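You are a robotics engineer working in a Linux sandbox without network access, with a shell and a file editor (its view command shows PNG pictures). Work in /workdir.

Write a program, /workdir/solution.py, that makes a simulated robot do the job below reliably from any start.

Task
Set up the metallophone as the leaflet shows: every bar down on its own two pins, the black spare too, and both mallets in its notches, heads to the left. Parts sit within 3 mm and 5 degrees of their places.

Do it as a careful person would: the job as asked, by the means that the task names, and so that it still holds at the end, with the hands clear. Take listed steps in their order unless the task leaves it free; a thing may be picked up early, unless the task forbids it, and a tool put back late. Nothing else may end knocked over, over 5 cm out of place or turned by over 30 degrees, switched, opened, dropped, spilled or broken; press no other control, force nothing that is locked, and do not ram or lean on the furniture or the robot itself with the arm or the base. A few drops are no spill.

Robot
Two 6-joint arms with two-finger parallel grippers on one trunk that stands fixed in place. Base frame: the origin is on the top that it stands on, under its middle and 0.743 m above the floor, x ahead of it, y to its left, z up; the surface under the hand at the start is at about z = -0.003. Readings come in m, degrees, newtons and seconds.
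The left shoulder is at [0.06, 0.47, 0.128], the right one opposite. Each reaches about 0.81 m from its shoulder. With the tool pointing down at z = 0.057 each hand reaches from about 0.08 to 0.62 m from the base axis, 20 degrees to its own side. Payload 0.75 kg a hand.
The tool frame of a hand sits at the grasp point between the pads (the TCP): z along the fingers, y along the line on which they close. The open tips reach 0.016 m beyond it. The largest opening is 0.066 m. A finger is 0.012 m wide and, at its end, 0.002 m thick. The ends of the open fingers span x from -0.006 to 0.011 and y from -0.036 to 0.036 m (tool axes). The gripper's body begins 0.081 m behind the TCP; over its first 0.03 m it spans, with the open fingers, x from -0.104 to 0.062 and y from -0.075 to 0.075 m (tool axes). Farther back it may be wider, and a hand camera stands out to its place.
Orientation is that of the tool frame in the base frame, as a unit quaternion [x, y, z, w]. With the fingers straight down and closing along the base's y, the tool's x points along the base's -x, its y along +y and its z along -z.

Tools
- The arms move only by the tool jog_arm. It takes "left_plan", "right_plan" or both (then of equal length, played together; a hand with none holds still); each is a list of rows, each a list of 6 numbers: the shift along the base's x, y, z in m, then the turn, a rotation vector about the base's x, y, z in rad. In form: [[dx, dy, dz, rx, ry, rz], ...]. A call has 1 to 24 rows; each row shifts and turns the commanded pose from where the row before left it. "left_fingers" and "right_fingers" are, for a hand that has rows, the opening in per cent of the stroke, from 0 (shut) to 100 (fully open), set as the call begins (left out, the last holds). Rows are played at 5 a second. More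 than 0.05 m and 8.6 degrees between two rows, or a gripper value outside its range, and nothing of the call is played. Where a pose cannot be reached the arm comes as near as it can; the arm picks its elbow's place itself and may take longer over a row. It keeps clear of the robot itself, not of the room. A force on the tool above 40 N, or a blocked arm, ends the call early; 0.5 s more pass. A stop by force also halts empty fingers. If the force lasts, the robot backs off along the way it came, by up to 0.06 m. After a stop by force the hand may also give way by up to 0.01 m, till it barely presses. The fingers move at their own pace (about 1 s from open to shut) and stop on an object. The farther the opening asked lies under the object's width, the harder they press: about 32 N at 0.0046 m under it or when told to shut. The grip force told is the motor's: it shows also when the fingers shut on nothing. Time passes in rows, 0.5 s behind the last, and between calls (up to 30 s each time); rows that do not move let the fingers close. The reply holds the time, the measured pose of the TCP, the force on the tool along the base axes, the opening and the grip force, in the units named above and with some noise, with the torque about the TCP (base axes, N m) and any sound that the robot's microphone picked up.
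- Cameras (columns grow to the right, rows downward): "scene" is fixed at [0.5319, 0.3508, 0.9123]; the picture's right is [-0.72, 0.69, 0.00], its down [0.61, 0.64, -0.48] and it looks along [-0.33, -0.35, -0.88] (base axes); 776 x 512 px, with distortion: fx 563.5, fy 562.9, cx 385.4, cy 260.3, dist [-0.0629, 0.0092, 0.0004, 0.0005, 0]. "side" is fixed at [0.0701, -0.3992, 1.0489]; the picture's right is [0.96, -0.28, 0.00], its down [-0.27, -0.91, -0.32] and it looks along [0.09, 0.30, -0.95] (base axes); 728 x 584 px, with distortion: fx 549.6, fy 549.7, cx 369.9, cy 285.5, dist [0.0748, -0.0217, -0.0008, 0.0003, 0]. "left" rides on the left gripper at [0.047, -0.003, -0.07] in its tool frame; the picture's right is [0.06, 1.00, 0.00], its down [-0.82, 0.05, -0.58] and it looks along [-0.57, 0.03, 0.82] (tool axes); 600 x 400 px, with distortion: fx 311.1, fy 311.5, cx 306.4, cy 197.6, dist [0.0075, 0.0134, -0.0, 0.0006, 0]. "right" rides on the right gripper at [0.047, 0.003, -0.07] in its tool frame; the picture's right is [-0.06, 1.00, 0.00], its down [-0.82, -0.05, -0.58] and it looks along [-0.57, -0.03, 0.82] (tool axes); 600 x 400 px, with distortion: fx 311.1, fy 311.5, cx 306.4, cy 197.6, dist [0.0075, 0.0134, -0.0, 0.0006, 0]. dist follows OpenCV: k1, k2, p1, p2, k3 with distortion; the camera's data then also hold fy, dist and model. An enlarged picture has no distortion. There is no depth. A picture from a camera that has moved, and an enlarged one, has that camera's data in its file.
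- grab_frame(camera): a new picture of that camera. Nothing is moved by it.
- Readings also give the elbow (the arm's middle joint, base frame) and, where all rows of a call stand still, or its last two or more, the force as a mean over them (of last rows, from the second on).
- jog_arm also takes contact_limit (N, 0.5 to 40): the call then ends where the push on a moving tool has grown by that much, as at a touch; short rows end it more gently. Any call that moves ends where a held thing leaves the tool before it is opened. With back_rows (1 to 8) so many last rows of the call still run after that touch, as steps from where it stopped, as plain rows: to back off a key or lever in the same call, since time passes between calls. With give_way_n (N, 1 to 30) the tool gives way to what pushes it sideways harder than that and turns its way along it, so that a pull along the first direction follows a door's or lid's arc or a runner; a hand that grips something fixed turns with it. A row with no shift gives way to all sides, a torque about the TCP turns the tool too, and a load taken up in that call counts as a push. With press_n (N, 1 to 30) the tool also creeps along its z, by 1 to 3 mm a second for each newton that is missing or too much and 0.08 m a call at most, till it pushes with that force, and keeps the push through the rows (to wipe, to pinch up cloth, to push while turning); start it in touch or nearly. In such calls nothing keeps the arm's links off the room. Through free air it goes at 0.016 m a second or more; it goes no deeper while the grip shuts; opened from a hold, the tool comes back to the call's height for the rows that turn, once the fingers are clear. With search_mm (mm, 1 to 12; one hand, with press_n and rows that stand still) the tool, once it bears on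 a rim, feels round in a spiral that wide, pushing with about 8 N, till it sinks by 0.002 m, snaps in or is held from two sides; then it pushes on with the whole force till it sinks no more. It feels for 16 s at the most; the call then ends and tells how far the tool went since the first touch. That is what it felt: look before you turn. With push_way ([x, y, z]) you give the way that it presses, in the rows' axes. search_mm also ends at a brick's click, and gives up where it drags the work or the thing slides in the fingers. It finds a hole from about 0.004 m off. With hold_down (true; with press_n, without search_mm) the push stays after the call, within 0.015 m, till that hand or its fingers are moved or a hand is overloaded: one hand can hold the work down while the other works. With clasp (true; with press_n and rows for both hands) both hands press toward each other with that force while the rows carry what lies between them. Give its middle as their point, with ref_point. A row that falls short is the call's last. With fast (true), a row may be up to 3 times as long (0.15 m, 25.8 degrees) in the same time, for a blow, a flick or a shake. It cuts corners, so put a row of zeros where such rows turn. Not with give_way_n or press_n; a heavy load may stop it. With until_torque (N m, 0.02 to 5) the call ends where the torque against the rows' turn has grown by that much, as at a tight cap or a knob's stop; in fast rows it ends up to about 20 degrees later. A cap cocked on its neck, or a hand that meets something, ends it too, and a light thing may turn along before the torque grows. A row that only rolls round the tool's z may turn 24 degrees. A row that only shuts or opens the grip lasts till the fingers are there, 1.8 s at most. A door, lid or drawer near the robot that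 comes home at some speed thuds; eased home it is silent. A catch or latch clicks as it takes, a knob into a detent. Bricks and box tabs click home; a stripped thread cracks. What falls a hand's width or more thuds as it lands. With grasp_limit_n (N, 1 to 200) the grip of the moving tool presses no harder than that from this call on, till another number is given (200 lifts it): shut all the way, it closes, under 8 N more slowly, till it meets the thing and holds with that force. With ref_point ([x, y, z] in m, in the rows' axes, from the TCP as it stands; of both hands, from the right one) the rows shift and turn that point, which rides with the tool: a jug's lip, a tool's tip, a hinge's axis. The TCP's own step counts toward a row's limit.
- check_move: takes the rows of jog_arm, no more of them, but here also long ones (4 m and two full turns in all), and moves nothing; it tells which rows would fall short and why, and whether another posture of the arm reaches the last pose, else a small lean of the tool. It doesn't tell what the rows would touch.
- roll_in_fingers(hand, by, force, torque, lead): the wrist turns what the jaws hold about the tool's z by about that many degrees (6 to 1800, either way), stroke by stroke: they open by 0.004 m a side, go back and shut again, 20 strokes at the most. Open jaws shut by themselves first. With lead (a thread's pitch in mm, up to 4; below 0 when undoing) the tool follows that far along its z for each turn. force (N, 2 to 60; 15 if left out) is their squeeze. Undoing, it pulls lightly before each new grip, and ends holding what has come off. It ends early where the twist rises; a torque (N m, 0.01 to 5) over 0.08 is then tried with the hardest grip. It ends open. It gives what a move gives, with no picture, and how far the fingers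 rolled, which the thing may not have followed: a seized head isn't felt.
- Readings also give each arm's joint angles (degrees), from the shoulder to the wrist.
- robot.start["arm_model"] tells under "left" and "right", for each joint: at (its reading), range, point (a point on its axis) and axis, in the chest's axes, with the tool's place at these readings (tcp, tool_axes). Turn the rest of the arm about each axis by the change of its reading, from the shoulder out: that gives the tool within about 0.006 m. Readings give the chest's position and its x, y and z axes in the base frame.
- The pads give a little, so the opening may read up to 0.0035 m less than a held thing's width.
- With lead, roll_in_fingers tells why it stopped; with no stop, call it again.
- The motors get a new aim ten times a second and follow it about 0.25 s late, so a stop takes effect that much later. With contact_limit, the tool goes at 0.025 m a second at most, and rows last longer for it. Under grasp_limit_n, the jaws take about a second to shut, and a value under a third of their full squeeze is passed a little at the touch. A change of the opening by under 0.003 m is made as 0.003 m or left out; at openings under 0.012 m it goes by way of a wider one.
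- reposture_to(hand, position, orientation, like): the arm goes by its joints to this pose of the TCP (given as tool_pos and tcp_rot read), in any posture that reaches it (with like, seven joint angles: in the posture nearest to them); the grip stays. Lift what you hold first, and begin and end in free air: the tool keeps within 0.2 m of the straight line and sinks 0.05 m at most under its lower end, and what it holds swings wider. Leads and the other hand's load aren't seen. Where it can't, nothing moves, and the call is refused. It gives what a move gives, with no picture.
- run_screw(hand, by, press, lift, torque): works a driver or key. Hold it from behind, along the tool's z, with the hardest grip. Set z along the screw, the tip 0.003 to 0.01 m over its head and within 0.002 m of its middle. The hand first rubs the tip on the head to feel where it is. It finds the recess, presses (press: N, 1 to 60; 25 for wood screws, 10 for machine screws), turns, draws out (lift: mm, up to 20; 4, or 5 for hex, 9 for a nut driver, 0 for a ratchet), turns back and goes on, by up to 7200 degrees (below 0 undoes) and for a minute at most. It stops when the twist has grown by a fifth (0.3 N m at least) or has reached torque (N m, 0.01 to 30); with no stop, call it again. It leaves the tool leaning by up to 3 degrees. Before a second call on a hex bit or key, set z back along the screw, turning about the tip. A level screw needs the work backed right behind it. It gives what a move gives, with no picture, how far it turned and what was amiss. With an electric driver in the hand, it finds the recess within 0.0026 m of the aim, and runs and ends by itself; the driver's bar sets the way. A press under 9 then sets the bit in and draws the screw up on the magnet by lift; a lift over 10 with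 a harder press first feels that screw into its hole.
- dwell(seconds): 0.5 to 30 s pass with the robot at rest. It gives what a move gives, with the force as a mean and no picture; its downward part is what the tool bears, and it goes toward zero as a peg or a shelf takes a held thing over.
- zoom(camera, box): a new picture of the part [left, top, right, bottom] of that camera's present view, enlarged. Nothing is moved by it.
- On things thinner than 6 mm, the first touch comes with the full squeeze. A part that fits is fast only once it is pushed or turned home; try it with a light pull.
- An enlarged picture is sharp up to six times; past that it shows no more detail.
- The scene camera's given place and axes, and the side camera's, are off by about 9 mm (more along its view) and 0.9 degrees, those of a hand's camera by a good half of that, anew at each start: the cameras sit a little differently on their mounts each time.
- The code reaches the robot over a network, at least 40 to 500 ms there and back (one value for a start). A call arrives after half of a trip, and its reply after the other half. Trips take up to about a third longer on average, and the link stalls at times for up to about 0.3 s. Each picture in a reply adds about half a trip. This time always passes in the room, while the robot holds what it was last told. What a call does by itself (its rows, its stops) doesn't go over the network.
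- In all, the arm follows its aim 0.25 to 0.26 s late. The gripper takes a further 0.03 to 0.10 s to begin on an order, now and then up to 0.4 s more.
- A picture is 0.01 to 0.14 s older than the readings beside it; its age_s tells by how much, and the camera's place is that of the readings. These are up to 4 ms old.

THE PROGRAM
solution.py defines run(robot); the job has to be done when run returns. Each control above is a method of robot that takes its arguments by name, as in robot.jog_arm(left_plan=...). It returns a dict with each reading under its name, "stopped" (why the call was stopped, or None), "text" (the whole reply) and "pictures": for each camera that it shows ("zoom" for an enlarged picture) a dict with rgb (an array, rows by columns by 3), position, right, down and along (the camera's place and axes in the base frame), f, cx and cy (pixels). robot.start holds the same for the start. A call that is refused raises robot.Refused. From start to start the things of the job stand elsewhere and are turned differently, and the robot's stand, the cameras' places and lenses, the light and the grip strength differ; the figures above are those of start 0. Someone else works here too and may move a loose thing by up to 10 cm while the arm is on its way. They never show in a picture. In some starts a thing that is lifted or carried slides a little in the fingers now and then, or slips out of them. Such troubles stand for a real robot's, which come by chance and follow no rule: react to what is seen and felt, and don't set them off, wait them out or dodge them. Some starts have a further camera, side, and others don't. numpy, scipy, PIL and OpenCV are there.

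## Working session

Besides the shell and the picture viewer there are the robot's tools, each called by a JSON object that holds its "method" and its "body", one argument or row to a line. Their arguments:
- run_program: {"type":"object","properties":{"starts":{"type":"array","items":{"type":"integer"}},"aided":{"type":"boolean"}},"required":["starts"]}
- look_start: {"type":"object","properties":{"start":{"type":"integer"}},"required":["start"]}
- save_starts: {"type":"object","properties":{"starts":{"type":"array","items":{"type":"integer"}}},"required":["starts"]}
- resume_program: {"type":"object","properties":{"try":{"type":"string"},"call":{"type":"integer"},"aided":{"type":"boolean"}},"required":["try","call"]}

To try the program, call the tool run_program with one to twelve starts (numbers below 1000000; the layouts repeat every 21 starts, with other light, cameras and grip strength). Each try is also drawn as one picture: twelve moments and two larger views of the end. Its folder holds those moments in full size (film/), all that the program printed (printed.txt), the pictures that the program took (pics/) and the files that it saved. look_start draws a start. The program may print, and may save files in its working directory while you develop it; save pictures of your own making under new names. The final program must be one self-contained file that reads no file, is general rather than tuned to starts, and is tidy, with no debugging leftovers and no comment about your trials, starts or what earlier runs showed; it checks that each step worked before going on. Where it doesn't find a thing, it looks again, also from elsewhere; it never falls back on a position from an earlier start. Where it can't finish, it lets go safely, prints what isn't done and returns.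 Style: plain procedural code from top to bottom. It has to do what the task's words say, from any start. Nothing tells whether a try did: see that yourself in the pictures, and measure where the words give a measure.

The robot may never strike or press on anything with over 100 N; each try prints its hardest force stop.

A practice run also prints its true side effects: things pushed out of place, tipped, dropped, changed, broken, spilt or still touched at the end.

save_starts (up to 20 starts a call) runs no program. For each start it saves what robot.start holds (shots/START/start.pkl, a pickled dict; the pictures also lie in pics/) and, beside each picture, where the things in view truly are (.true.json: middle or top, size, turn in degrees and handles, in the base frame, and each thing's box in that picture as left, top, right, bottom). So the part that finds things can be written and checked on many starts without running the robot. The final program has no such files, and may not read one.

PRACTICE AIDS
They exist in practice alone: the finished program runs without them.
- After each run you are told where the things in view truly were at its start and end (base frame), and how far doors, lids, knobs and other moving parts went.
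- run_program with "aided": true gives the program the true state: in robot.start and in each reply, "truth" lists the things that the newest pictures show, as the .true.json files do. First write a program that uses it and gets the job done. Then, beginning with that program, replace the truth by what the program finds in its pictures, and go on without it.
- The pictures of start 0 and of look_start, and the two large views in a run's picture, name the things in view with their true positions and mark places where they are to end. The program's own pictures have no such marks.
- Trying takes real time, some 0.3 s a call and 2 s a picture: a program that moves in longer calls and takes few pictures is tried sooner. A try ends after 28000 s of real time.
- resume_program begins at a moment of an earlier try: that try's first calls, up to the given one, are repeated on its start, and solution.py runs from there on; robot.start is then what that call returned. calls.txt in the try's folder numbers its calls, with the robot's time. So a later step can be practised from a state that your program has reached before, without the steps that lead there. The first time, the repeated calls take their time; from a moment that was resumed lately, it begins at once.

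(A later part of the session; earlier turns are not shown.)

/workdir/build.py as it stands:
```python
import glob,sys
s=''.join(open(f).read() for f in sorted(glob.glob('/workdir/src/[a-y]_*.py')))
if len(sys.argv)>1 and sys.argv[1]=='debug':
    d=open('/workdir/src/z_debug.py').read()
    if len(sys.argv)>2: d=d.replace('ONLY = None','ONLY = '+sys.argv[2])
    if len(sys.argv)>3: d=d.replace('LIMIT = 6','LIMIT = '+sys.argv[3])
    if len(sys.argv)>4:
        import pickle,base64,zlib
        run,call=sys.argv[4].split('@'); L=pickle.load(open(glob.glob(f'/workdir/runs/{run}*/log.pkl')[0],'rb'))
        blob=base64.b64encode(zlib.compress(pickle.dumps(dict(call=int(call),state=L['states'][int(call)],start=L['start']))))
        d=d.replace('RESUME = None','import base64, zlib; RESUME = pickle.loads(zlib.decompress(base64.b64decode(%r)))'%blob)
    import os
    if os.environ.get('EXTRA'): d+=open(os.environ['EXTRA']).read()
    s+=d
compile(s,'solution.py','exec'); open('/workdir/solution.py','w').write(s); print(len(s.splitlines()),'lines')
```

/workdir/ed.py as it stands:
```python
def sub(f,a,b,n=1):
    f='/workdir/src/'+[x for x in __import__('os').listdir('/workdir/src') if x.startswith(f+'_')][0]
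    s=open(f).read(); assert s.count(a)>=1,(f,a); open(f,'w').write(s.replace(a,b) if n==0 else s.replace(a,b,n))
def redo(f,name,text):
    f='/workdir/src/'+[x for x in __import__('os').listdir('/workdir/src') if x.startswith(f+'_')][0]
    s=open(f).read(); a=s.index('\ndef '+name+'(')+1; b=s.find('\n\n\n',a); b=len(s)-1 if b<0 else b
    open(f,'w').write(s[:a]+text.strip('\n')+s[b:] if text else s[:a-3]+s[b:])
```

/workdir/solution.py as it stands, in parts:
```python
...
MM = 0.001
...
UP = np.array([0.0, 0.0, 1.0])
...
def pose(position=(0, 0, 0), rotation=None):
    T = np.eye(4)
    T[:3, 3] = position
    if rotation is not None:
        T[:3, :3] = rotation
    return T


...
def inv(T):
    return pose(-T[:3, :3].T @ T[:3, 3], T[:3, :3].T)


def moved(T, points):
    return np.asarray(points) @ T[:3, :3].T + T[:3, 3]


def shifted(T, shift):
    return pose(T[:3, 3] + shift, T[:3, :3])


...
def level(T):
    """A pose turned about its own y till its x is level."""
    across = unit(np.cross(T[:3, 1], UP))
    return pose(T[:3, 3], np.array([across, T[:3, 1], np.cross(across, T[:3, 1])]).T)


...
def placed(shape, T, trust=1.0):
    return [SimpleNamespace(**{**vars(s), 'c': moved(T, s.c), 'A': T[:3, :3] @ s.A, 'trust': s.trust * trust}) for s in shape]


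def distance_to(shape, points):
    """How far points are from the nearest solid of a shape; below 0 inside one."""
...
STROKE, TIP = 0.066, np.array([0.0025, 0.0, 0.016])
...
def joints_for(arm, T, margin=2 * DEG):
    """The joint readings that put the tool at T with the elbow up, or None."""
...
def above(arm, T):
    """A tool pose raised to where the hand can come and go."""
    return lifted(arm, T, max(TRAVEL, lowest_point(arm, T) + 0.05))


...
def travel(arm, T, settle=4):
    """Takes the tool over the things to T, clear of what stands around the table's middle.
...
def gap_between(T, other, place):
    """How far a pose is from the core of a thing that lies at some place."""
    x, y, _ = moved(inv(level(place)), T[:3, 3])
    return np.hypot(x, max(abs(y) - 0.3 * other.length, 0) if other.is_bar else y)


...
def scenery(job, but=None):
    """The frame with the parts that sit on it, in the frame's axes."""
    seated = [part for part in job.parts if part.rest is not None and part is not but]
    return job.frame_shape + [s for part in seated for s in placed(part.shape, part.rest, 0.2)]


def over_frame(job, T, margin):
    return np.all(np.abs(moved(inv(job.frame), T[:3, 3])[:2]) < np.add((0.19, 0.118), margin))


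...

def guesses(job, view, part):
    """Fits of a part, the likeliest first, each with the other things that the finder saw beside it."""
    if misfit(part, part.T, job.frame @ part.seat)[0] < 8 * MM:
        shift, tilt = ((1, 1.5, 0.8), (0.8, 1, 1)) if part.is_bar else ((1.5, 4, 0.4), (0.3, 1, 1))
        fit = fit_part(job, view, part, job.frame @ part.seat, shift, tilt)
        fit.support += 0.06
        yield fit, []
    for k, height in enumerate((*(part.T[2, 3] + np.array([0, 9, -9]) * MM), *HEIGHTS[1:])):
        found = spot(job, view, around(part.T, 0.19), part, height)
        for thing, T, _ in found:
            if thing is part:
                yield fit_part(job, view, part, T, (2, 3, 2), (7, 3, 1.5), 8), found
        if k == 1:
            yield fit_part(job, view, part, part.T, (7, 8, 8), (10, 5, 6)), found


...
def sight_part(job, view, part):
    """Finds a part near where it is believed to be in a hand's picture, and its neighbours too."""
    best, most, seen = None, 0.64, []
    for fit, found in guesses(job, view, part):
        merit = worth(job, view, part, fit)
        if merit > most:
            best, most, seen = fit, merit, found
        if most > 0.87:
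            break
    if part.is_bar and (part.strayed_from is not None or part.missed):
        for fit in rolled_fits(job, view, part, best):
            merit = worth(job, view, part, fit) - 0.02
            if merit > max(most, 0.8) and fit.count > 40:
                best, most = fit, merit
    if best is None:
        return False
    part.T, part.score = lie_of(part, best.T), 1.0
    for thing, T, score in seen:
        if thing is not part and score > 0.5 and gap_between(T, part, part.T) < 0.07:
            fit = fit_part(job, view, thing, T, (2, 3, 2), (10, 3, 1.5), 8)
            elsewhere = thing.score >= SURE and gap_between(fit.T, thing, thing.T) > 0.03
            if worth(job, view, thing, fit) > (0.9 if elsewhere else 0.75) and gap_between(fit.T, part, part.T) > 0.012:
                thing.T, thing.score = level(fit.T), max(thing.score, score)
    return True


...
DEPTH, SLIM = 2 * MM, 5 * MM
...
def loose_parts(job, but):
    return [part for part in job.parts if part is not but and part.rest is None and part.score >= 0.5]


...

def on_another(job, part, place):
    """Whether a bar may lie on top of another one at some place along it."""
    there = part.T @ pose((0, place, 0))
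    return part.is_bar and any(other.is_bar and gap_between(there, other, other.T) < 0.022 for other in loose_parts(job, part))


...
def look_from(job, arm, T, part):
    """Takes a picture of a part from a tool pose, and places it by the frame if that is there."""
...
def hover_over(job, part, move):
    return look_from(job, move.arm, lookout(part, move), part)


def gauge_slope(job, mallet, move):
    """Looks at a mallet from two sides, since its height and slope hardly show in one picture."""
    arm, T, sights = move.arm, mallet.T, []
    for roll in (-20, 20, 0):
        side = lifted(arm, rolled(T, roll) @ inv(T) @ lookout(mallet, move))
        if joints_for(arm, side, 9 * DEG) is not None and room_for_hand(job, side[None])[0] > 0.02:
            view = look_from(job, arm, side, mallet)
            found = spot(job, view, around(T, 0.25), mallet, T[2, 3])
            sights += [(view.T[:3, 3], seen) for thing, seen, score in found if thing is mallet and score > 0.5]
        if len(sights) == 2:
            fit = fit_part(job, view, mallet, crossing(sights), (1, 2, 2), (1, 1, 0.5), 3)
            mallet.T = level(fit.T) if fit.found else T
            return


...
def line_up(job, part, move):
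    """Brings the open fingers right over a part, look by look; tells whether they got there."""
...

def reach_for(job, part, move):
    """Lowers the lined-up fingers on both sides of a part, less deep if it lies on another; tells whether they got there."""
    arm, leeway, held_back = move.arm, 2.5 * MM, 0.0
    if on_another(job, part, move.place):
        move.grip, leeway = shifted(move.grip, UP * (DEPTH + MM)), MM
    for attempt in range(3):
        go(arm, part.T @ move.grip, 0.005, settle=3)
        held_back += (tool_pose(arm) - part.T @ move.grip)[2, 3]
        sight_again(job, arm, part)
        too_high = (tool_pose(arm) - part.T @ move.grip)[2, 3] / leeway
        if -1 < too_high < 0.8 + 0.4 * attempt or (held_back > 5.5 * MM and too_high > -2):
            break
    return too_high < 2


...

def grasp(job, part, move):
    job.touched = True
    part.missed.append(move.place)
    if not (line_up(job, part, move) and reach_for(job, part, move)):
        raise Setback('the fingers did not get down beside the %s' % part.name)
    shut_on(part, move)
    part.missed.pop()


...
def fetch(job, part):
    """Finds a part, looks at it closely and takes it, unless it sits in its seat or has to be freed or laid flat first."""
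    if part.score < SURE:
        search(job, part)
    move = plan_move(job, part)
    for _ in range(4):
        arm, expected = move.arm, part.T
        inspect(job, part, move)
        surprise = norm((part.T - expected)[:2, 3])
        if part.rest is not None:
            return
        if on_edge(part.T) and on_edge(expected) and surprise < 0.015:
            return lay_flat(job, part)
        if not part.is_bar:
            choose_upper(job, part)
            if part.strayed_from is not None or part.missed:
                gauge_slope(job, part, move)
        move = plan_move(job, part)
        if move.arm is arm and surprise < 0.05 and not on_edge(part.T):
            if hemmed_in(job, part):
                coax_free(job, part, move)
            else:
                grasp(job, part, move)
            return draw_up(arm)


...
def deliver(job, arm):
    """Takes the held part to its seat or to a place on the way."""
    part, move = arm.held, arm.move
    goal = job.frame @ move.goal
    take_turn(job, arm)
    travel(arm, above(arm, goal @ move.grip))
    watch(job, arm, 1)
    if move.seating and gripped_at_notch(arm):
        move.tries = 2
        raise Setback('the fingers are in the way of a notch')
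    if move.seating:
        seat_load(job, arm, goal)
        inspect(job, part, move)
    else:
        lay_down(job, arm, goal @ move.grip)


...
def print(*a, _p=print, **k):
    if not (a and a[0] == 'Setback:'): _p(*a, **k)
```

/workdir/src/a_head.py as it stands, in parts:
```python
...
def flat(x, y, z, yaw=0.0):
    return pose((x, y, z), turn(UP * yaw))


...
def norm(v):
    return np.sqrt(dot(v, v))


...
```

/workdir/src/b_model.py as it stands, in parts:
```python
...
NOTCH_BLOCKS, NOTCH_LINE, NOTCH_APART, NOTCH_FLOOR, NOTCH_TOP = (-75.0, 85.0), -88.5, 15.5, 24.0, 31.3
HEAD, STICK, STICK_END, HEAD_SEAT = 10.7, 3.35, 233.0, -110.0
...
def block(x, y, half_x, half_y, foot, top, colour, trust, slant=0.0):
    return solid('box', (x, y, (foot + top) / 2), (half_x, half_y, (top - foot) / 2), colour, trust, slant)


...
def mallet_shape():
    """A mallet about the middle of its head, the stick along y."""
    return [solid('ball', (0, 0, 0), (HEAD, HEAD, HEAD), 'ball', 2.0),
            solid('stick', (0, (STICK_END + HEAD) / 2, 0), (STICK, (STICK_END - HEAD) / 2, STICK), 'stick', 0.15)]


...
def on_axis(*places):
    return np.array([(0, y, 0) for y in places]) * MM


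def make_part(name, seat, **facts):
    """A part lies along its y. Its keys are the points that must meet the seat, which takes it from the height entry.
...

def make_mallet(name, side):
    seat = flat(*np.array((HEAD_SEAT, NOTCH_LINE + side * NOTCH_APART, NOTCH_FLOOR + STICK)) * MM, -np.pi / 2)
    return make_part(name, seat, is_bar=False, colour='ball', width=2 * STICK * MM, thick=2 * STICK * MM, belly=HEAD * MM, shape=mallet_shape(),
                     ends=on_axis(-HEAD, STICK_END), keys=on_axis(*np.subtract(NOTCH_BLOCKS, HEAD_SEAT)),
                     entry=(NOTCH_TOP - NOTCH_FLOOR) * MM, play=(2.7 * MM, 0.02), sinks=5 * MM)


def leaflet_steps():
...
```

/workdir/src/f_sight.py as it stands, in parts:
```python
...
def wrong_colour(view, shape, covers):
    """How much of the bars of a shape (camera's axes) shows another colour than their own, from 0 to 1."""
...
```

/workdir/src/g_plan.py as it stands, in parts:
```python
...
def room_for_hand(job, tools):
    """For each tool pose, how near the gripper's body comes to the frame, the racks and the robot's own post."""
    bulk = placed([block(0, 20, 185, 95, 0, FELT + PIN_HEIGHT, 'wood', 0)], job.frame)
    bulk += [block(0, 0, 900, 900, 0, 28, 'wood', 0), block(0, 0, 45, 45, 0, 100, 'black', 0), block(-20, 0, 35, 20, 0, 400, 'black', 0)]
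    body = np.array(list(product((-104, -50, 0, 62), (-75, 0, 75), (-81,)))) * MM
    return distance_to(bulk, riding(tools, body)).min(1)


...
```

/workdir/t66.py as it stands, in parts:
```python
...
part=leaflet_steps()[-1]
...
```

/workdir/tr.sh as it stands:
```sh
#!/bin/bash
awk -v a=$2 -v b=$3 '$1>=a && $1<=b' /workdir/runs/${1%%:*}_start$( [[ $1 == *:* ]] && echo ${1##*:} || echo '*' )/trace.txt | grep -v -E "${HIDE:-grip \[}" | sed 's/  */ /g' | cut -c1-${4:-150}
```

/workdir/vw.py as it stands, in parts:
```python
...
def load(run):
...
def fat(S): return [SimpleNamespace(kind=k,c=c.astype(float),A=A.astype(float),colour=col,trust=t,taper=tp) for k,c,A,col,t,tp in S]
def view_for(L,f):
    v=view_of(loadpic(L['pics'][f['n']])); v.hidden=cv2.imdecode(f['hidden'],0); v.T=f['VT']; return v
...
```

View /workdir/m0.png

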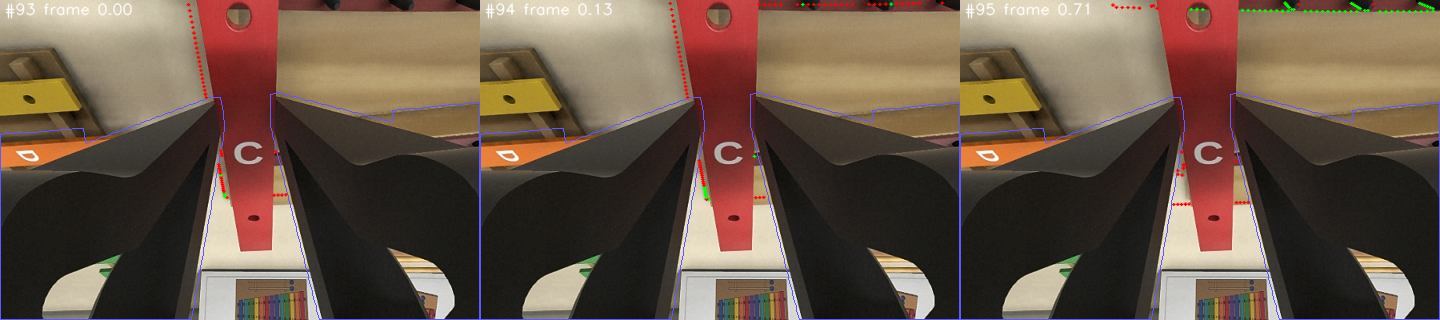

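```bash
cd /workdir && cat > e9.py <<'E'
from ed import *
redo('h','lookout','''
def lookout(move, T, ahead):
    """The pose of the hand above its grip on a part at T, as far ahead toward its camera as the arm allows."""
    for share in (1, 0.5, 0):
        there = above(move.arm, T @ pose((0, share * ahead * move.way, 0)) @ move.grip)
        if joints_for(move.arm, there) is not None:
            break
    return there


def hover_pose(part, move):
    """The pose of the open hand over a part from which its camera sees that well."""
    return lookout(move, level(part.T), 0.012 if part.is_bar else 0.08 + move.way * (0.092 - move.place))
''')
sub('h',"look_from(job, move.arm, lookout(part, move), part)","look_from(job, move.arm, hover_pose(part, move), part)")
sub('h',"inv(T) @ lookout(mallet, move)","inv(T) @ hover_pose(mallet, move)")
sub('h',"    travel(arm, above(arm, goal @ move.grip))\n","    travel(arm, lookout(move, goal, 0.016 * part.is_bar))\n")
sub('h',"""            if part.strayed_from is not None or part.missed:
                gauge""","""            if troubled(part) and over_frame(job, part.T, 0):
                gauge""")
sub('f',"    if part.is_bar and (part.strayed_from is not None or part.missed):","    if part.is_bar and troubled(part):")
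sub('f','''def guesses(''','''def troubled(part):
    """Whether a part has fallen, moved or been missed, and so may lie in any way."""
    return part.strayed_from is not None or bool(part.missed)


def guesses(''')
sub('h','''def grasp(job, part, move):
    job.touched = True
    part.missed.append(move.place)
    if not (line_up(job, part, move) and reach_for(job, part, move)):
''','''def grasp(job, part, move):
    job.touched, deeper = True, extra_depth(job, part, move)
    part.missed.append(move.place)
    if not (line_up(job, part, move) and reach_for(job, part, move, deeper)):
''')
sub('h','''def reach_for(job, part, move):
    """Lowers the lined-up fingers on both sides of a part, less deep if it lies on another; tells whether they got there."""
    arm, leeway, held_back = move.arm, 2.5 * MM, 0.0
    if on_another(job, part, move.place):
        move.grip, leeway = shifted(move.grip, UP * (DEPTH + MM)), MM
''','''def reach_for(job, part, move, deeper):
    """Lowers the lined-up fingers on both sides of a part; tells whether they got there."""
    arm, held_back, leeway = move.arm, 0.0, MM if deeper < 0 else 2.5 * MM + deeper / 2
    move.grip = shifted(move.grip, -UP * deeper)
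''')
redo('g','on_another','''
def extra_depth(job, part, move):
    """How much deeper than usual to grip: less on a bar that may lie on another, more on a mallet of doubtful height."""
    if part.is_bar:
        there = part.T @ pose((0, move.place, 0))
        piled = any(other.is_bar and gap_between(there, other, other.T) < 0.022 for other in loose_parts(job, part))
        return -(DEPTH + MM) * piled
    tip = moved(part.T @ move.grip, TIP)
    room = min(tip[2], distance_to(placed(scenery(job, part), job.frame), tip))
    return np.clip(room - MM, 0, 5 * MM) * troubled(part)
''')
E
python3 e9.py; python3 build.py debug None 14; python3 - <<'E'
import ast,re
s=open('/workdir/solution.py').read().split('# ---- development hooks')[0]
t=ast.parse(s)
names=[n.name for n in t.body if isinstance(n,(ast.FunctionDef,ast.ClassDef))]
for n in t.body:
    if isinstance(n,ast.Assign):
        for x in ast.walk(n.targets[0]):
            if isinstance(x,ast.Name): names.append(x.id)
print('unused',[n for n in names if len(re.findall(r'\b'+n+r'\b',s))<2])
print('dups',[n for n in set(names) if names.count(n)>1])
print([ (i+1,len(l)) for i,l in enumerate(s.splitlines()) if len(l)>130])
E
```

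```text
2163 lines
unused ['run']
dups []
[(220, 144), (374, 138), (1418, 137)]
```

```bash
cd /workdir && cat src/a_head.py; sed -n 1,224p src/c_track.py
```

```text
"""Sets up the metallophone: the spare bar, the bars from long to short, then the two mallets."""
from itertools import cycle, product
from types import SimpleNamespace

import cv2
import numpy as np
from scipy.optimize import linear_sum_assignment
from scipy.spatial.transform import Rotation

MM = 0.001
DEG = np.pi / 180
UP = np.array([0.0, 0.0, 1.0])


# ---------------------------------------------------------------- poses

def pose(position=(0, 0, 0), rotation=None):
    T = np.eye(4)
    T[:3, 3] = position
    if rotation is not None:
        T[:3, :3] = rotation
    return T


def turn(vector):
    return Rotation.from_rotvec(vector).as_matrix()


def turn_of(R):
    return Rotation.from_matrix(R[:3, :3]).as_rotvec()


def flat(x, y, z, yaw=0.0):
    return pose((x, y, z), turn(UP * yaw))


def inv(T):
    return pose(-T[:3, :3].T @ T[:3, 3], T[:3, :3].T)


def moved(T, points):
    return np.asarray(points) @ T[:3, :3].T + T[:3, 3]


def shifted(T, shift):
    return pose(T[:3, 3] + shift, T[:3, :3])


def rolled(T, degrees):
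    """A pose turned about its own y."""
    return T @ pose(rotation=turn((0, degrees * DEG, 0)))


def level(T):
    """A pose turned about its own y till its x is level."""
    across = unit(np.cross(T[:3, 1], UP))
    return pose(T[:3, 3], np.array([across, T[:3, 1], np.cross(across, T[:3, 1])]).T)


def yaw_of(T):
    return np.arctan2(T[1, 0], T[0, 0])


def wrap(angle):
    return (angle + np.pi) % (2 * np.pi) - np.pi


def unit(v):
    return v / (norm(v)[..., None] + 1e-12)


def dot(a, b):
    return np.einsum('...i,...i->...', a, b)


def norm(v):
    return np.sqrt(dot(v, v))


def twist(d):
    """The pose change for six numbers: a shift and a rotation vector."""
    return pose(d[:3], turn(d[3:]))


def twist_of(T):
    return np.r_[T[:3, 3], turn_of(T)]


def carry(T):
    """The matrix that takes a twist given in the axes of T to the axes that T is given in."""
    A = np.zeros((6, 6))
    A[:3, :3] = A[3:, 3:] = T[:3, :3]
    A[:3, 3:] = np.cross(T[:3, 3], T[:3, :3].T).T
    return A


def doubt(shift, tilt, about=None):
    """Covariance of a pose: shifts in mm and turns in degrees, along and about the axes of a pose."""
    sigma = np.r_[np.ones(3) * shift * MM, np.ones(3) * tilt * DEG]
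    A = np.eye(6) if about is None else carry(about)
    return A @ np.diag(sigma ** 2) @ A.T


# ---------------------------------------------------------------- fitting shapes to a picture

OPPONENT = np.array([[0.2, 0.2, 0.2], [0.707, -0.707, 0.0], [0.408, 0.408, -0.816]], np.float32)
PALER = np.float32(0.58 * np.eye(3) + 0.14)
BOX_EDGES = np.array([np.roll([[[0, 0, 1], [a, 0, 0], [0, b, 0]]], k, axis=2)[0]
                      for k in range(3) for a in (-1, 1) for b in (-1, 1)], float)


def tone(rgb):
    """Brightness and two hue axes; differences of these don't depend on exposure or colour cast."""
    return np.log(np.asarray(rgb, np.float32) + 14) @ OPPONENT.T


def view_of(picture):
    """A picture with its camera; pale holds the tones of its colours mixed with grey, in which grain shows less."""
    R = Rotation.from_matrix(np.array([picture['right'], picture['down'], picture['along']]).T).as_matrix()
    rgb = np.asarray(picture['rgb'], np.float32)
    return SimpleNamespace(T=pose(picture['position'], R), rgb=rgb, tone=tone(rgb), pale=tone(rgb @ PALER),
                           f=np.array([picture['f'], picture.get('fy', picture['f'])]),
                           centre=np.array([picture['cx'], picture['cy']]),
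                           dist=np.array(picture.get('dist', np.zeros(5))), size=np.array(rgb.shape[1::-1]),
                           hidden=np.zeros(rgb.shape[:2], np.uint8))


def project(view, points):
    """Pixels of points given in the camera's axes."""
    depth = np.maximum(points[..., 2], 0.005)
    x, y = np.clip(points[..., 0] / depth, -2, 2), np.clip(points[..., 1] / depth, -2, 2)
    k1, k2, p1, p2, k3, fx, fy, cx, cy = np.r_[view.dist, view.f, view.centre].tolist()
    r2 = np.minimum(x * x + y * y, 2.0)
    gain = 1 + r2 * (k1 + r2 * (k2 + r2 * k3)) + 2 * (p1 * y + p2 * x)
    return np.stack([(x * gain + p2 * r2) * fx + cx, (y * gain + p1 * r2) * fy + cy], -1)


def sample(image, pixels):
    """An image's values at an array of pixels with two or more dimensions."""
    grid = pixels.reshape(pixels.shape[0], -1, 2).astype(np.float32)
    values = cv2.remap(image, grid, None, cv2.INTER_LINEAR, borderMode=cv2.BORDER_REPLICATE)
    return values.reshape(pixels.shape[:-1] + image.shape[2:])


def in_sight(view, pixels, margin=3):
    (width, height), x, y = view.size, pixels[..., 0], pixels[..., 1]
    inside = (x > margin) & (y > margin) & (x < width - 1 - margin) & (y < height - 1 - margin)
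    return inside & (view.hidden[(y * inside + 0.5).astype(int), (x * inside + 0.5).astype(int)] == 0)


def outline(s):
    """The edges of a solid given in the camera's axes: rows of start, end, outward way, and whether it is a crease."""
    if s.kind == 'box':
        along, one, two = (BOX_EDGES[:, k] @ s.A.T for k in range(3))
        middle = s.c + one + two
        normals = [unit(BOX_EDGES[:, k] @ np.linalg.inv(s.A)) for k in (1, 2)]
        front = [dot(n, unit(middle)) < -0.02 for n in normals]
        out = np.where(front[0][:, None], two, one)
        keep = front[0] | front[1]
        return (middle - along)[keep], (middle + along)[keep], unit(out)[keep], (front[0] & front[1])[keep]
    radius, axis = norm(s.A[:, 0]), s.A[:, 2]
    if s.kind == 'line':
        return (s.c - axis)[None], (s.c + axis)[None], unit(s.A.T[:1]), np.zeros(1, bool)
    if s.kind == 'rod':
        across = unit(np.cross(axis, s.c))
        out = np.array([across, -across])
        return s.c - axis + out * radius, s.c + axis + out * radius * s.taper, out, np.zeros(2, bool)
    if s.kind == 'ball':
        a = unit(np.cross(s.c, [0.3, 1, 0]))
        b = unit(np.cross(s.c, a))
        radius /= np.sqrt(max(1 - (radius / norm(s.c)) ** 2, 0.1))
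    else:
        a, b = unit(s.A[:, 0]), unit(s.A[:, 1])
    angle = np.linspace(0, 2 * np.pi, 17)[:, None]
    ring = np.cos(angle) * a + np.sin(angle) * b
    out = unit(ring[1:] + ring[:-1]) * (1 if s.kind == 'ball' else -1)
    ring = s.c + ring * radius * 1.015
    start, end = ring[:-1], ring[1:]
    if s.kind == 'hole':
        lower = (start + end) / 2 - axis
        shows = norm(lower * (s.c @ axis / (lower @ axis))[:, None] - s.c) < 0.75 * radius
        start, end, out = np.r_[start, start[shows] - axis], np.r_[end, end[shows] - axis], np.r_[out, out[shows]]
    return start, end, out, np.zeros(len(out), bool)


def first_hit(solids, rays, skip):
    """For rays from the camera: the solid that each meets first (-1 for none), and at what multiple of its length."""
    best, which = np.full(len(rays), np.inf), np.full(len(rays), -1)
    for k, s in enumerate(solids):
        if s.kind in ('hole', 'line'):
            continue
        B = np.linalg.inv(s.A * ([0.85, 0.85, 1] if s.kind == 'rod' else 0.8 if s.kind == 'ball' else 1))
        origin, way = -B @ s.c[:, None], B @ rays.T + 1e-12
        a, b = (-1 - origin) / way, (1 - origin) / way
        near, far = np.minimum(a, b).max(0), np.maximum(a, b).min(0)
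        hit = (near < far) & (near > 0) & (near < best) & (skip != k)
        for hole in solids[k + 1:k + 3]:
            if hole.kind == 'hole':
                hit[hit] = norm(rays[hit] * near[hit, None] - hole.c) > norm(hole.A[:, 0])
        best[hit], which[hit] = near[hit], k
    return which, best


def edge_points(view, T, shape, others, ground):
    """Points on the visible edges of a shape at T (camera's axes), with the change of tone expected across each."""
    solids = placed(shape, T) + list(others)
    rows = []
    for k, s in enumerate(solids[:len(shape)]):
        if s.trust > 0 and not (s.kind == 'hole' and s.A[:, 2] @ s.c > 0):
            edges = outline(s)
            rows.append(np.c_[edges + (np.full(len(edges[0]), k),)])
    rows = np.concatenate(rows)
    start, end = rows[:, 0:3], rows[:, 3:6]
    span = norm(end - start) * view.f[0] / np.maximum((start[:, 2] + end[:, 2]) / 2, 0.06) / 5
    count = np.clip(np.round(span), 1, 150).astype(int)
    index = np.repeat(np.arange(len(rows)), count)
    share = (np.arange(len(index)) - np.repeat(np.cumsum(count) - count, count) + 0.5) / count[index]
    points = start[index] + share[:, None] * (end - start)[index]
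    pixels = project(view, points)
    keep = in_sight(view, pixels) & (points[:, 2] > 0.02)
    points, pixels, index = points[keep], pixels[keep], index[keep]
    along, out, crease, owner = unit(end - start)[index], rows[index, 6:9], rows[index, 9] > 0, rows[index, 10].astype(int)
    tangent = project(view, points + along * MM) - pixels
    normal = unit(tangent[:, ::-1] * [1, -1])
    normal *= np.sign(np.sum(normal * (project(view, points + out * MM) - pixels), 1) + 1e-12)[:, None]
    step = np.c_[normal * points[:, 2:] / view.f * 1.5, np.zeros(len(points))]
    is_hole = np.array([s.kind == 'hole' for s in solids])[owner]
    skip = np.where(is_hole, np.where(np.array([s.kind == 'box' for s in solids])[owner - 1], owner - 1, owner - 2), owner)
    _, inner = first_hit(solids, points - step, skip)
    behind, outer = first_hit(solids, points + step, skip)
    tones = tone([COLOURS[s.colour] for s in solids] + [COLOURS[ground]])
    change = tones[behind] - tones[owner]
    free = is_hole | np.array([s.colour == 'stick' for s in solids])[owner]
    glossy = np.array([s.colour in GLOSSY for s in solids])[owner]
    plain = ~free & (crease | (norm(change) < 0.05))
    weight = np.array([s.trust for s in solids])[owner] * np.clip(span / count, 0.2, 1)[index]
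    slack = 1 - 1.5 * MM / norm(points)
    keep = (inner > slack) & (outer > 1 - 4 * MM / norm(points)) & (norm(tangent) > 0.15 * view.f[0] * MM / points[:, 2])
    keep &= ~plain | (np.array([s.colour == 'wood' for s in solids])[owner])
    change[plain] = [1, 0, 0]
    return SimpleNamespace(points=points[keep], pixels=pixels[keep], normal=normal[keep], change=unit(change[keep]),
                           plain=plain[keep], anyhow=np.float32(np.where(free, 0.8, 0.5 * glossy)[keep]),
                           long=norm(end - start)[index][keep] > 0.05, weight=(weight * np.where(plain, 0.4, 1))[keep], owner=owner[keep])


def some_of(edges, chosen):
    return SimpleNamespace(**{key: value[chosen] for key, value in vars(edges).items()})


def agreement(steps, edges):
    """How well tone steps (points, ..., 3) match those expected; a crease may step either way, some edges anyhow."""
    shape = (-1,) + (1,) * (steps.ndim - 2)
    size, along = norm(steps), dot(steps, edges.change.reshape(shape + (3,)))
    along = np.where(edges.plain.reshape(shape), np.abs(along), np.maximum(along, 0))
    return np.maximum(edges.anyhow.reshape(shape) * size, along * along / (size + 1e-6))


def find_edges(view, edges, reach):
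    """For each edge point: how far along its normal the matching edge lies in the picture, and how clear it is.

    Tones tell which edge it is; the plain pixel values tell where, since blur doesn't shift their steepest place.
    """
    offsets = np.arange(-reach - 2, reach + 2.01, 0.5)
    line = edges.pixels[:, None] + offsets[:, None] * edges.normal[:, None]
    side = edges.normal[:, None, ::-1] * [1, -1]
    profile = sum(sample(view.rgb, line + k * side) for k in (-1.5, -0.5, 0.5, 1.5)) / 4
    profile = (profile[:, :-2] + profile[:, 1:-1] + profile[:, 2:]) / 3
    steps = tone(profile[:, 4:]) - tone(profile[:, :-4])
    match, offsets = agreement(steps, edges), offsets[3:-3]
    steep = match * norm(profile[:, 4:] - profile[:, :-4]) / (norm(steps) + 1e-6)
    peak = (steep[:, 1:-1] >= steep[:, 2:]) & (steep[:, 1:-1] > steep[:, :-2])
    merit = peak * np.sqrt(match[:, 1:-1]) * np.exp(-0.5 * (offsets[1:-1] / reach) ** 2)
    at, row = merit.argmax(1) + 1, np.arange(len(match))
    before, top, after = steep[row, at - 1], steep[row, at], steep[row, at + 1]
    fine = np.clip(0.25 * (before - after) / np.minimum(before - 2 * top + after, -1e-9), -0.25, 0.25)
    return offsets[at] + fine, np.clip((match[row, at] - 0.015) / 0.06, 0, 1) * (merit.max(1) > 0)


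def edge_slopes(view, T, edges):
    """How far each edge point goes along its normal (pixels) for a twist of the shape in its own axes."""
    x, y, z = edges.points.T
    n = edges.normal * view.f
    pull = np.c_[n[:, 0] / z, n[:, 1] / z, -(n[:, 0] * x + n[:, 1] * y) / z ** 2] @ T[:3, :3]
    return np.c_[pull, np.cross(moved(inv(T), edges.points), pull)]


def search_pose(view, T, cov, edges, widest):
    """Tries many poses around T, narrowing in on the one at which the picture supports these edges best."""
    if len(edges.points) < 8:
        return T
    random = np.random.default_rng(0)
    edges = some_of(edges, random.permutation(len(edges.points))[:260])
    local = moved(inv(T), edges.points)
    pivot = pose(local.mean(0))
    prior = carry(inv(pivot)) @ cov @ carry(inv(pivot)).T
    slopes, local, stiff = edge_slopes(view, T @ pivot, edges), local - local.mean(0), np.linalg.inv(prior)
    trials = random.multivariate_normal(np.zeros(6), prior * 1.5, min(900000 // len(local), 9000))
    trials[0] = 0
    blur = np.clip(np.sqrt(np.mean(np.sum(slopes @ prior * slopes, 1))) / 4, 1.2, widest)
    while True:
        soft = cv2.GaussianBlur(view.tone, (0, 0), blur * 0.7)
        R = T[:3, :3] @ turn(trials[:, 3:])
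        points = (local @ R.reshape(-1, 3).T).reshape(len(local), -1, 3) + moved(T @ pivot, trials[:, :3])
        pixels, step = project(view, np.float32(points)), np.float32(edges.normal[:, None] * blur)
        match = agreement(sample(soft, pixels + step) - sample(soft, pixels - step), edges)
        match = np.where(in_sight(view, pixels, 0), match / (match + 0.1), 0.15)
        score = edges.weight @ match / edges.weight.sum() - 0.002 * np.sum(trials @ stiff * trials, 1)
        best = trials[np.argsort(-score)[:30]]
        if blur < 1.2:
            return T @ pivot @ twist(best[0]) @ inv(pivot)
        blur *= 0.7
        near = np.linalg.inv(slopes.T @ slopes / len(slopes) / (1.5 * blur) ** 2 + stiff * 4)
        trials = np.r_[best, np.repeat(best, 30, 0) + random.multivariate_normal(np.zeros(6), near, 900)]


def refine_pose(view, T, T0, cov, edges_at):
    """Draws a shape from T onto the nearest edges. support is the share of them that show, off the way from T0 in sigmas."""
    stiff = np.linalg.inv(cov)
    for reach in (4.0, 3.0, 2.0, 2.0):
        edges = edges_at(T)
        if len(edges.points) < 8:
            return SimpleNamespace(T=T0, support=0.0, count=0, off=0.0)
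        gap, clear = find_edges(view, edges, reach)
        slopes, so_far, d = edge_slopes(view, T, edges), twist_of(inv(T0) @ T), np.zeros(6)
        for _ in range(4):
```

```bash
cd /workdir && cat > e9.py <<'E'
from ed import *
sub('c',"long=norm(end - start)[index][keep] > 0.05, weight=(weight * np.where(plain, 0.4, 1))[keep], owner=owner[keep])","long=norm(end - start)[index][keep] > 0.05, owner=owner[keep],\n                           weight=(weight * np.where(plain, 0.4, 1))[keep])")
redo('b','make_mallet','''
def make_mallet(name, side):
    seat = flat(*np.array((HEAD_SEAT, NOTCH_LINE + side * NOTCH_APART, NOTCH_FLOOR + STICK)) * MM, -np.pi / 2)
    return make_part(name, seat, is_bar=False, colour='ball', width=2 * STICK * MM, thick=2 * STICK * MM, belly=HEAD * MM,
                     shape=mallet_shape(), play=(2.7 * MM, 0.02), sinks=5 * MM, ends=on_axis(-HEAD, STICK_END),
                     keys=on_axis(*np.subtract(NOTCH_BLOCKS, HEAD_SEAT)), entry=(NOTCH_TOP - NOTCH_FLOOR) * MM)
''')
sub('g',"""    bulk += [block(0, 0, 900, 900, 0, 28, 'wood', 0), block(0, 0, 45, 45, 0, 100, 'black', 0), block(-20, 0, 35, 20, 0, 400, 'black', 0)]""",
"""    bulk += [block(0, 0, 900, 900, 0, 28, 'wood', 0)]
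    bulk += [block(0, 0, 45, 45, 0, 100, 'black', 0), block(-20, 0, 35, 20, 0, 400, 'black', 0)]""")
E
python3 e9.py; python3 build.py debug None 25; cp -r src old/src_v11; HIDE="spot|worth|seat\?|sup " ./tr.sh 039:107 449 503 110 | grep -E "misfit|slip_in|grip|plan|tip" | head -60
```

```text
2165 lines
 452 1021.4 tip [-8.3 95.1 16.2] True
 454 1025.9 tip [-2. 84.2 15.3] True
 456 1030.2 tip [-1.1 82. 14.2] True
 458 1033.0 tip [ 0.5 83.7 -6.6] True
 463 1041.2 grip [ 0. 83.4 -6.6] w 5.2
 465 1047.2 grip [-0. 84.2 -6.2] w 5.6
 465 1047.2 misfit 1.18 [11.2 5. ]
 467 1051.7 grip [-0. 84.3 -6.2] w 5.6
 467 1051.7 misfit 1.83 [11.7 10.4]
 469 1056.6 grip [-0. 84.2 -6.1] w 5.6
 469 1056.6 misfit 1.09 [12.8 12.8]
 471 1059.9 grip [-0.1 85.5 -5.1] w 5.2
 471 1059.9 misfit 3.15 [ 8.6 -8.1]
 473 1064.0 grip [-0.1 85.3 -5.1] w 5.2
 473 1064.0 slip_in False
 475 1069.3 grip [-0.1 85. -5. ] w 5.2
 475 1069.3 misfit 3.72 [16.2 12.8]
 477 1074.2 grip [-0.1 84.9 -5. ] w 5.6
 477 1074.2 misfit 1.63 [13.6 13.4]
 479 1079.0 grip [-0.1 84.9 -4.9] w 5.6
 479 1079.0 misfit 1.42 [13.5 11.3]
 481 1083.1 grip [-0.2 86.9 -3.9] w 5.6
 481 1083.1 misfit 1.59 [10.9 -4.4]
 483 1087.0 grip [-0.2 86.6 -4.1] w 5.6
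 483 1087.0 slip_in False
 485 1092.3 grip [-0.2 86.6 -4.2] w 5.6
 485 1092.3 misfit 4.67 [15.2 12.9]
 487 1097.2 grip [-0.2 86.8 -4. ] w 5.6
 487 1097.2 misfit 0.82 [13.7 11. ]
 489 1100.5 grip [-0.2 89. -4. ] w 5.2
 489 1100.5 misfit 5.22 [ 8.9 -13.9]
 491 1105.0 grip [-0.2 89.6 -4.4] w 5.2
 491 1105.0 slip_in False
 493 1110.7 grip [-0.2 89.4 -4.5] w 5.2
 493 1110.7 misfit 4.69 [15.9 14.1]
 495 1115.6 grip [-0.2 89.5 -4.5] w 5.2
 495 1115.6 misfit 1.94 [13.6 12.6]
 497 1120.5 grip [-0.2 90.6 -4.3] w 5.6
 497 1120.5 misfit 1.32 [12.1 9.8]
 499 1124.2 grip [-0.2 90. -5.2] w 5.6
 499 1124.2 misfit 3.84 [ 8.1 -9. ]
 501 1128.7 grip [-0.1 88.9 -5.8] w 5.6
 501 1128.7 slip_in False
 503 1134.4 grip [-0.1 89.1 -5.7] w 5.6
 503 1134.4 misfit 6.28 [14.7 14.1]
```

```bash
cd /workdir && grep -E "^ *(463|469|471) " runs/039_start107/trace.txt | tr -s ' ' | cut -c1-120; python3 vw.py 039:107 3 0.9 $(grep -E "^ *(463|469|471) .*frame sup" runs/039_start107/trace.txt | awk '!s[$1]++' | sed 's/.*fit#\([0-9]*\).*/\1/')
```

```text
 463 1041.2 fit#368 ball sup 0.96 n 54 off 0.4 [-0.1 -0.7 -0.5] [ 0.1 -0. -0.1] 1.0 0.9
 463 1041.2 grip [ 0. 83.4 -6.6] w 5.2
 463 1041.2 fit#369 frame sup 0.56 n 43 off 2.8 [ 6.7 1.2 -5.4] [ 0.1 -0.2 -0.1] 
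 463 1041.2 fit#370 frame sup 0.60 n 47 off 1.3 [ 6.4 1. -8.8] [-1.5 -0.4 0. ] 
 463 1041.2 fit#371 frame sup 0.74 n 57 off 1.5 [-0.5 -1.1 -2.8] [0.1 0. 0.1] 
 463 1041.2 fit#372 frame sup 0.40 n 31 off 0.6 [-1. 0.4 0.7] [0.2 0.2 0.1] 
 463 1041.2 seat_load
 469 1056.6 fit#378 ball sup 0.97 n 55 off 0.1 [-0. 0. 0.1] [-0.1 -0. -0. ] 1.0 0.9
 469 1056.6 grip [-0. 84.2 -6.1] w 5.6
 469 1056.6 fit#379 frame sup 0.72 n 19 off 0.9 [-0.4 -0.2 -0.7] [ 0.1 0.1 -0. ] 
 469 1056.6 misfit 1.09 [12.8 12.8]
 471 1059.9 fit#380 ball sup 0.97 n 65 off 3.7 [ 0.8 -0.2 8.3] [-6.3 -0. 0.5] 1.0 0.9
 471 1059.9 grip [-0.1 85.5 -5.1] w 5.2
 471 1059.9 fit#381 frame sup 0.83 n 15 off 0.5 [-0. 0.2 0.8] [-0.1 0. 0.1] 
 471 1059.9 misfit 3.15 [ 8.6 -8.1]
(219, 219)
```

View /workdir/m0.png

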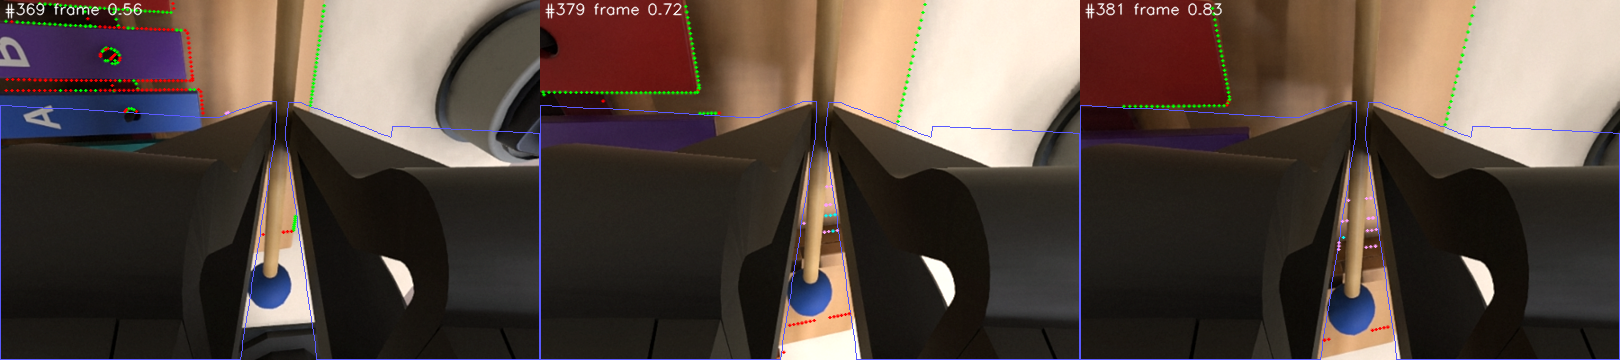

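```bash
cd /workdir && grep -n "def colour_misfit" -B12 -A14 src/e_find.py | head -60; cat > t68.py <<'E'
from vw import *
from collections import defaultdict
runs=[d.split('/')[-1] for d in sorted(glob.glob('runs/0[23]*')) if os.path.exists(d+'/log.pkl') and int(d[5:8])>=27]
tot=0
for r in runs:
    try: L=load(r[:3]+':'+r.split('start')[1])
    except Exception as e: continue
    G=defaultdict(list)
    for k,f in enumerate(L['fits']):
        if f['what']=='frame' and f['caller'] in('sight_frame','<listcomp>'): G[f['n']].append((k,f))
    for n,F in G.items():
        if len(F)<3: continue
        tot+=1
        own=max(F[:-2],key=lambda e:e[1]['support']); riv=max(F[-2:],key=lambda e:e[1]['support'])
        if riv[1]['support']>own[1]['support']-0.02 and riv[1]['support']>0.55:
            try: v=view_for(L,own[1])
            except Exception: continue
            T0=F[0][1]['T0']; out=[]
            for k,f in (own,riv):
                cam0=inv(T0)[:3,3]; cam=inv(f['T'])[:3,3]
                out.append('#%d sup %.2f n %3d col %.2f dx %3.0f'%(k,f['support'],f['count'],wrong_colour(v,placed(fat(f['shape']),f['T']),fat(f['others'])),(cam-cam0)[0]/MM))
            print(r,n,'bars',(len(own[1]['shape'])-77)//3,' | '.join(out),flush=True)
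print(tot)
E
python3 t68.py
```

```text
52-    """Weights of those signs for a bar of this length (mm)."""
53-    reach = np.abs(along)
54-    ends, holes, letter = np.abs(reach - length / 2), np.abs(reach - NODE * length), reach < 5
55-    bare = (reach < length / 2 - 6) & (reach > 10)
56-    parts = [(0, 0.4, reach < length / 2), (0, -0.1, (reach > length / 2 + 3) & (ends < 14)), (1, 0.3, ends < 1.6),
57-             (1, -0.8, bare), (2, 0.2, holes < 1.6), (2, 0.15, letter), (2, -0.4, bare & (holes > 6))]
58-    weights = np.zeros((len(along), 3), np.float32)
59-    for channel, weight, rows in parts:
60-        weights[:, channel] += weight * rows / rows.sum()
61-    return weights
62-
63-
64:def colour_misfit(tones, colour, white):
65-    """0 where a pale tone is that of a bar of this colour, rising to 1 where it can't be."""
66-    rgb = ((np.exp(tones @ np.linalg.inv(OPPONENT.T)) - 14) @ np.linalg.inv(PALER)).clip(1) / white
67-    hue, strength, bright = cv2.cvtColor(rgb[None].astype(np.float32), cv2.COLOR_RGB2HSV)[0].T
68-    if colour == 'black':
69-        return np.clip((strength - 0.3) / 0.25, 0, 1) + np.clip((bright - 0.6) / 0.3, 0, 1)
70-    off = np.abs((hue - HUES[colour] + 180) % 360 - 180) / (7 if HUES[colour] < 60 else 13)
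71-    return np.clip(0.08 * off ** 2, 0, 1) + np.clip((0.3 - strength) / 0.15, 0, 1)
72-
73-
74-def white_of(view):
75-    """The colour of the light, taken from the pale parts of a picture."""
76-    pixels = view.rgb[::4, ::4].reshape(-1, 3).astype(float) + 1
77-    pale = pixels[pixels.min(1) >= np.percentile(pixels.min(1), 88)].mean(0)
78-    return pale.mean() * (pale / pale.mean()) ** 0.5
033_start15 130 bars -1 #233 sup 0.86 n  59 col 0.00 dx   3 | #235 sup 0.94 n  42 col 0.00 dx -23
033_start15 251 bars 1 #381 sup 0.82 n  69 col 0.18 dx   4 | #383 sup 0.86 n  55 col 0.23 dx -22
033_start20 140 bars -1 #201 sup 0.87 n 226 col 0.00 dx   2 | #203 sup 0.92 n 176 col 0.00 dx -26
033_start7 167 bars -1 #152 sup 0.95 n 127 col 0.00 dx  -4 | #154 sup 0.93 n 119 col 0.00 dx -31
037_start100 129 bars 0 #153 sup 0.94 n 105 col 0.00 dx   1 | #154 sup 0.92 n 102 col 0.00 dx  29
037_start101 86 bars -1 #75 sup 0.91 n 155 col 0.00 dx   4 | #77 sup 0.90 n 132 col 0.00 dx -23
037_start101 121 bars 0 #124 sup 0.84 n  48 col 0.00 dx  -5 | #125 sup 0.85 n  43 col 0.00 dx  22
037_start101 157 bars 0 #157 sup 0.88 n 125 col 0.00 dx   9 | #158 sup 0.90 n 126 col 0.00 dx  37
037_start102 87 bars -1 #75 sup 0.90 n 136 col 0.00 dx  -5 | #77 sup 0.91 n 127 col 0.00 dx -32
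037_start102 400 bars 5 #349 sup 0.88 n 249 col 0.04 dx   2 | #351 sup 0.87 n 228 col 0.92 dx -25
037_start117 93 bars -1 #91 sup 0.88 n 112 col 0.00 dx  -6 | #93 sup 0.88 n 109 col 0.00 dx -33
039_start106 55 bars -1 #54 sup 0.75 n 128 col 0.00 dx   5 | #55 sup 0.75 n 132 col 0.00 dx  32
039_start106 76 bars -1 #67 sup 0.88 n  66 col 0.00 dx  -1 | #69 sup 0.93 n  56 col 0.00 dx -29
039_start106 143 bars 1 #116 sup 0.92 n 189 col 0.04 dx  -1 | #118 sup 0.90 n 158 col 0.66 dx -28
039_start107 96 bars 0 #76 sup 0.77 n  98 col 0.00 dx  -1 | #77 sup 0.83 n 106 col 0.00 dx  23
039_start107 463 bars 12 #370 sup 0.60 n  47 col 0.66 dx  -5 | #371 sup 0.74 n  57 col 0.00 dx  21
039_start107 473 bars 12 #384 sup 0.62 n  33 col 0.56 dx  -0 | #385 sup 0.73 n  40 col 0.00 dx  27
039_start107 483 bars 12 #399 sup 0.71 n  39 col 0.61 dx   0 | #401 sup 0.84 n  45 col 0.00 dx  27
039_start107 491 bars 12 #413 sup 0.66 n  42 col 0.66 dx  -2 | #414 sup 0.67 n  40 col 0.00 dx  26
039_start107 501 bars 12 #429 sup 0.68 n  40 col 0.67 dx  -1 | #431 sup 0.67 n  40 col 0.01 dx  25
039_start108 56 bars -1 #53 sup 0.97 n 139 col 0.00 dx  -8 | #54 sup 0.95 n 132 col 0.00 dx  20
039_start108 94 bars -1 #94 sup 0.13 n   6 col 0.00 dx  -1 | #95 sup 0.71 n  53 col 0.00 dx  19
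039_start108 131 bars -1 #132 sup 0.61 n 105 col 0.00 dx   4 | #135 sup 0.87 n 110 col 0.00 dx -23
1279
```

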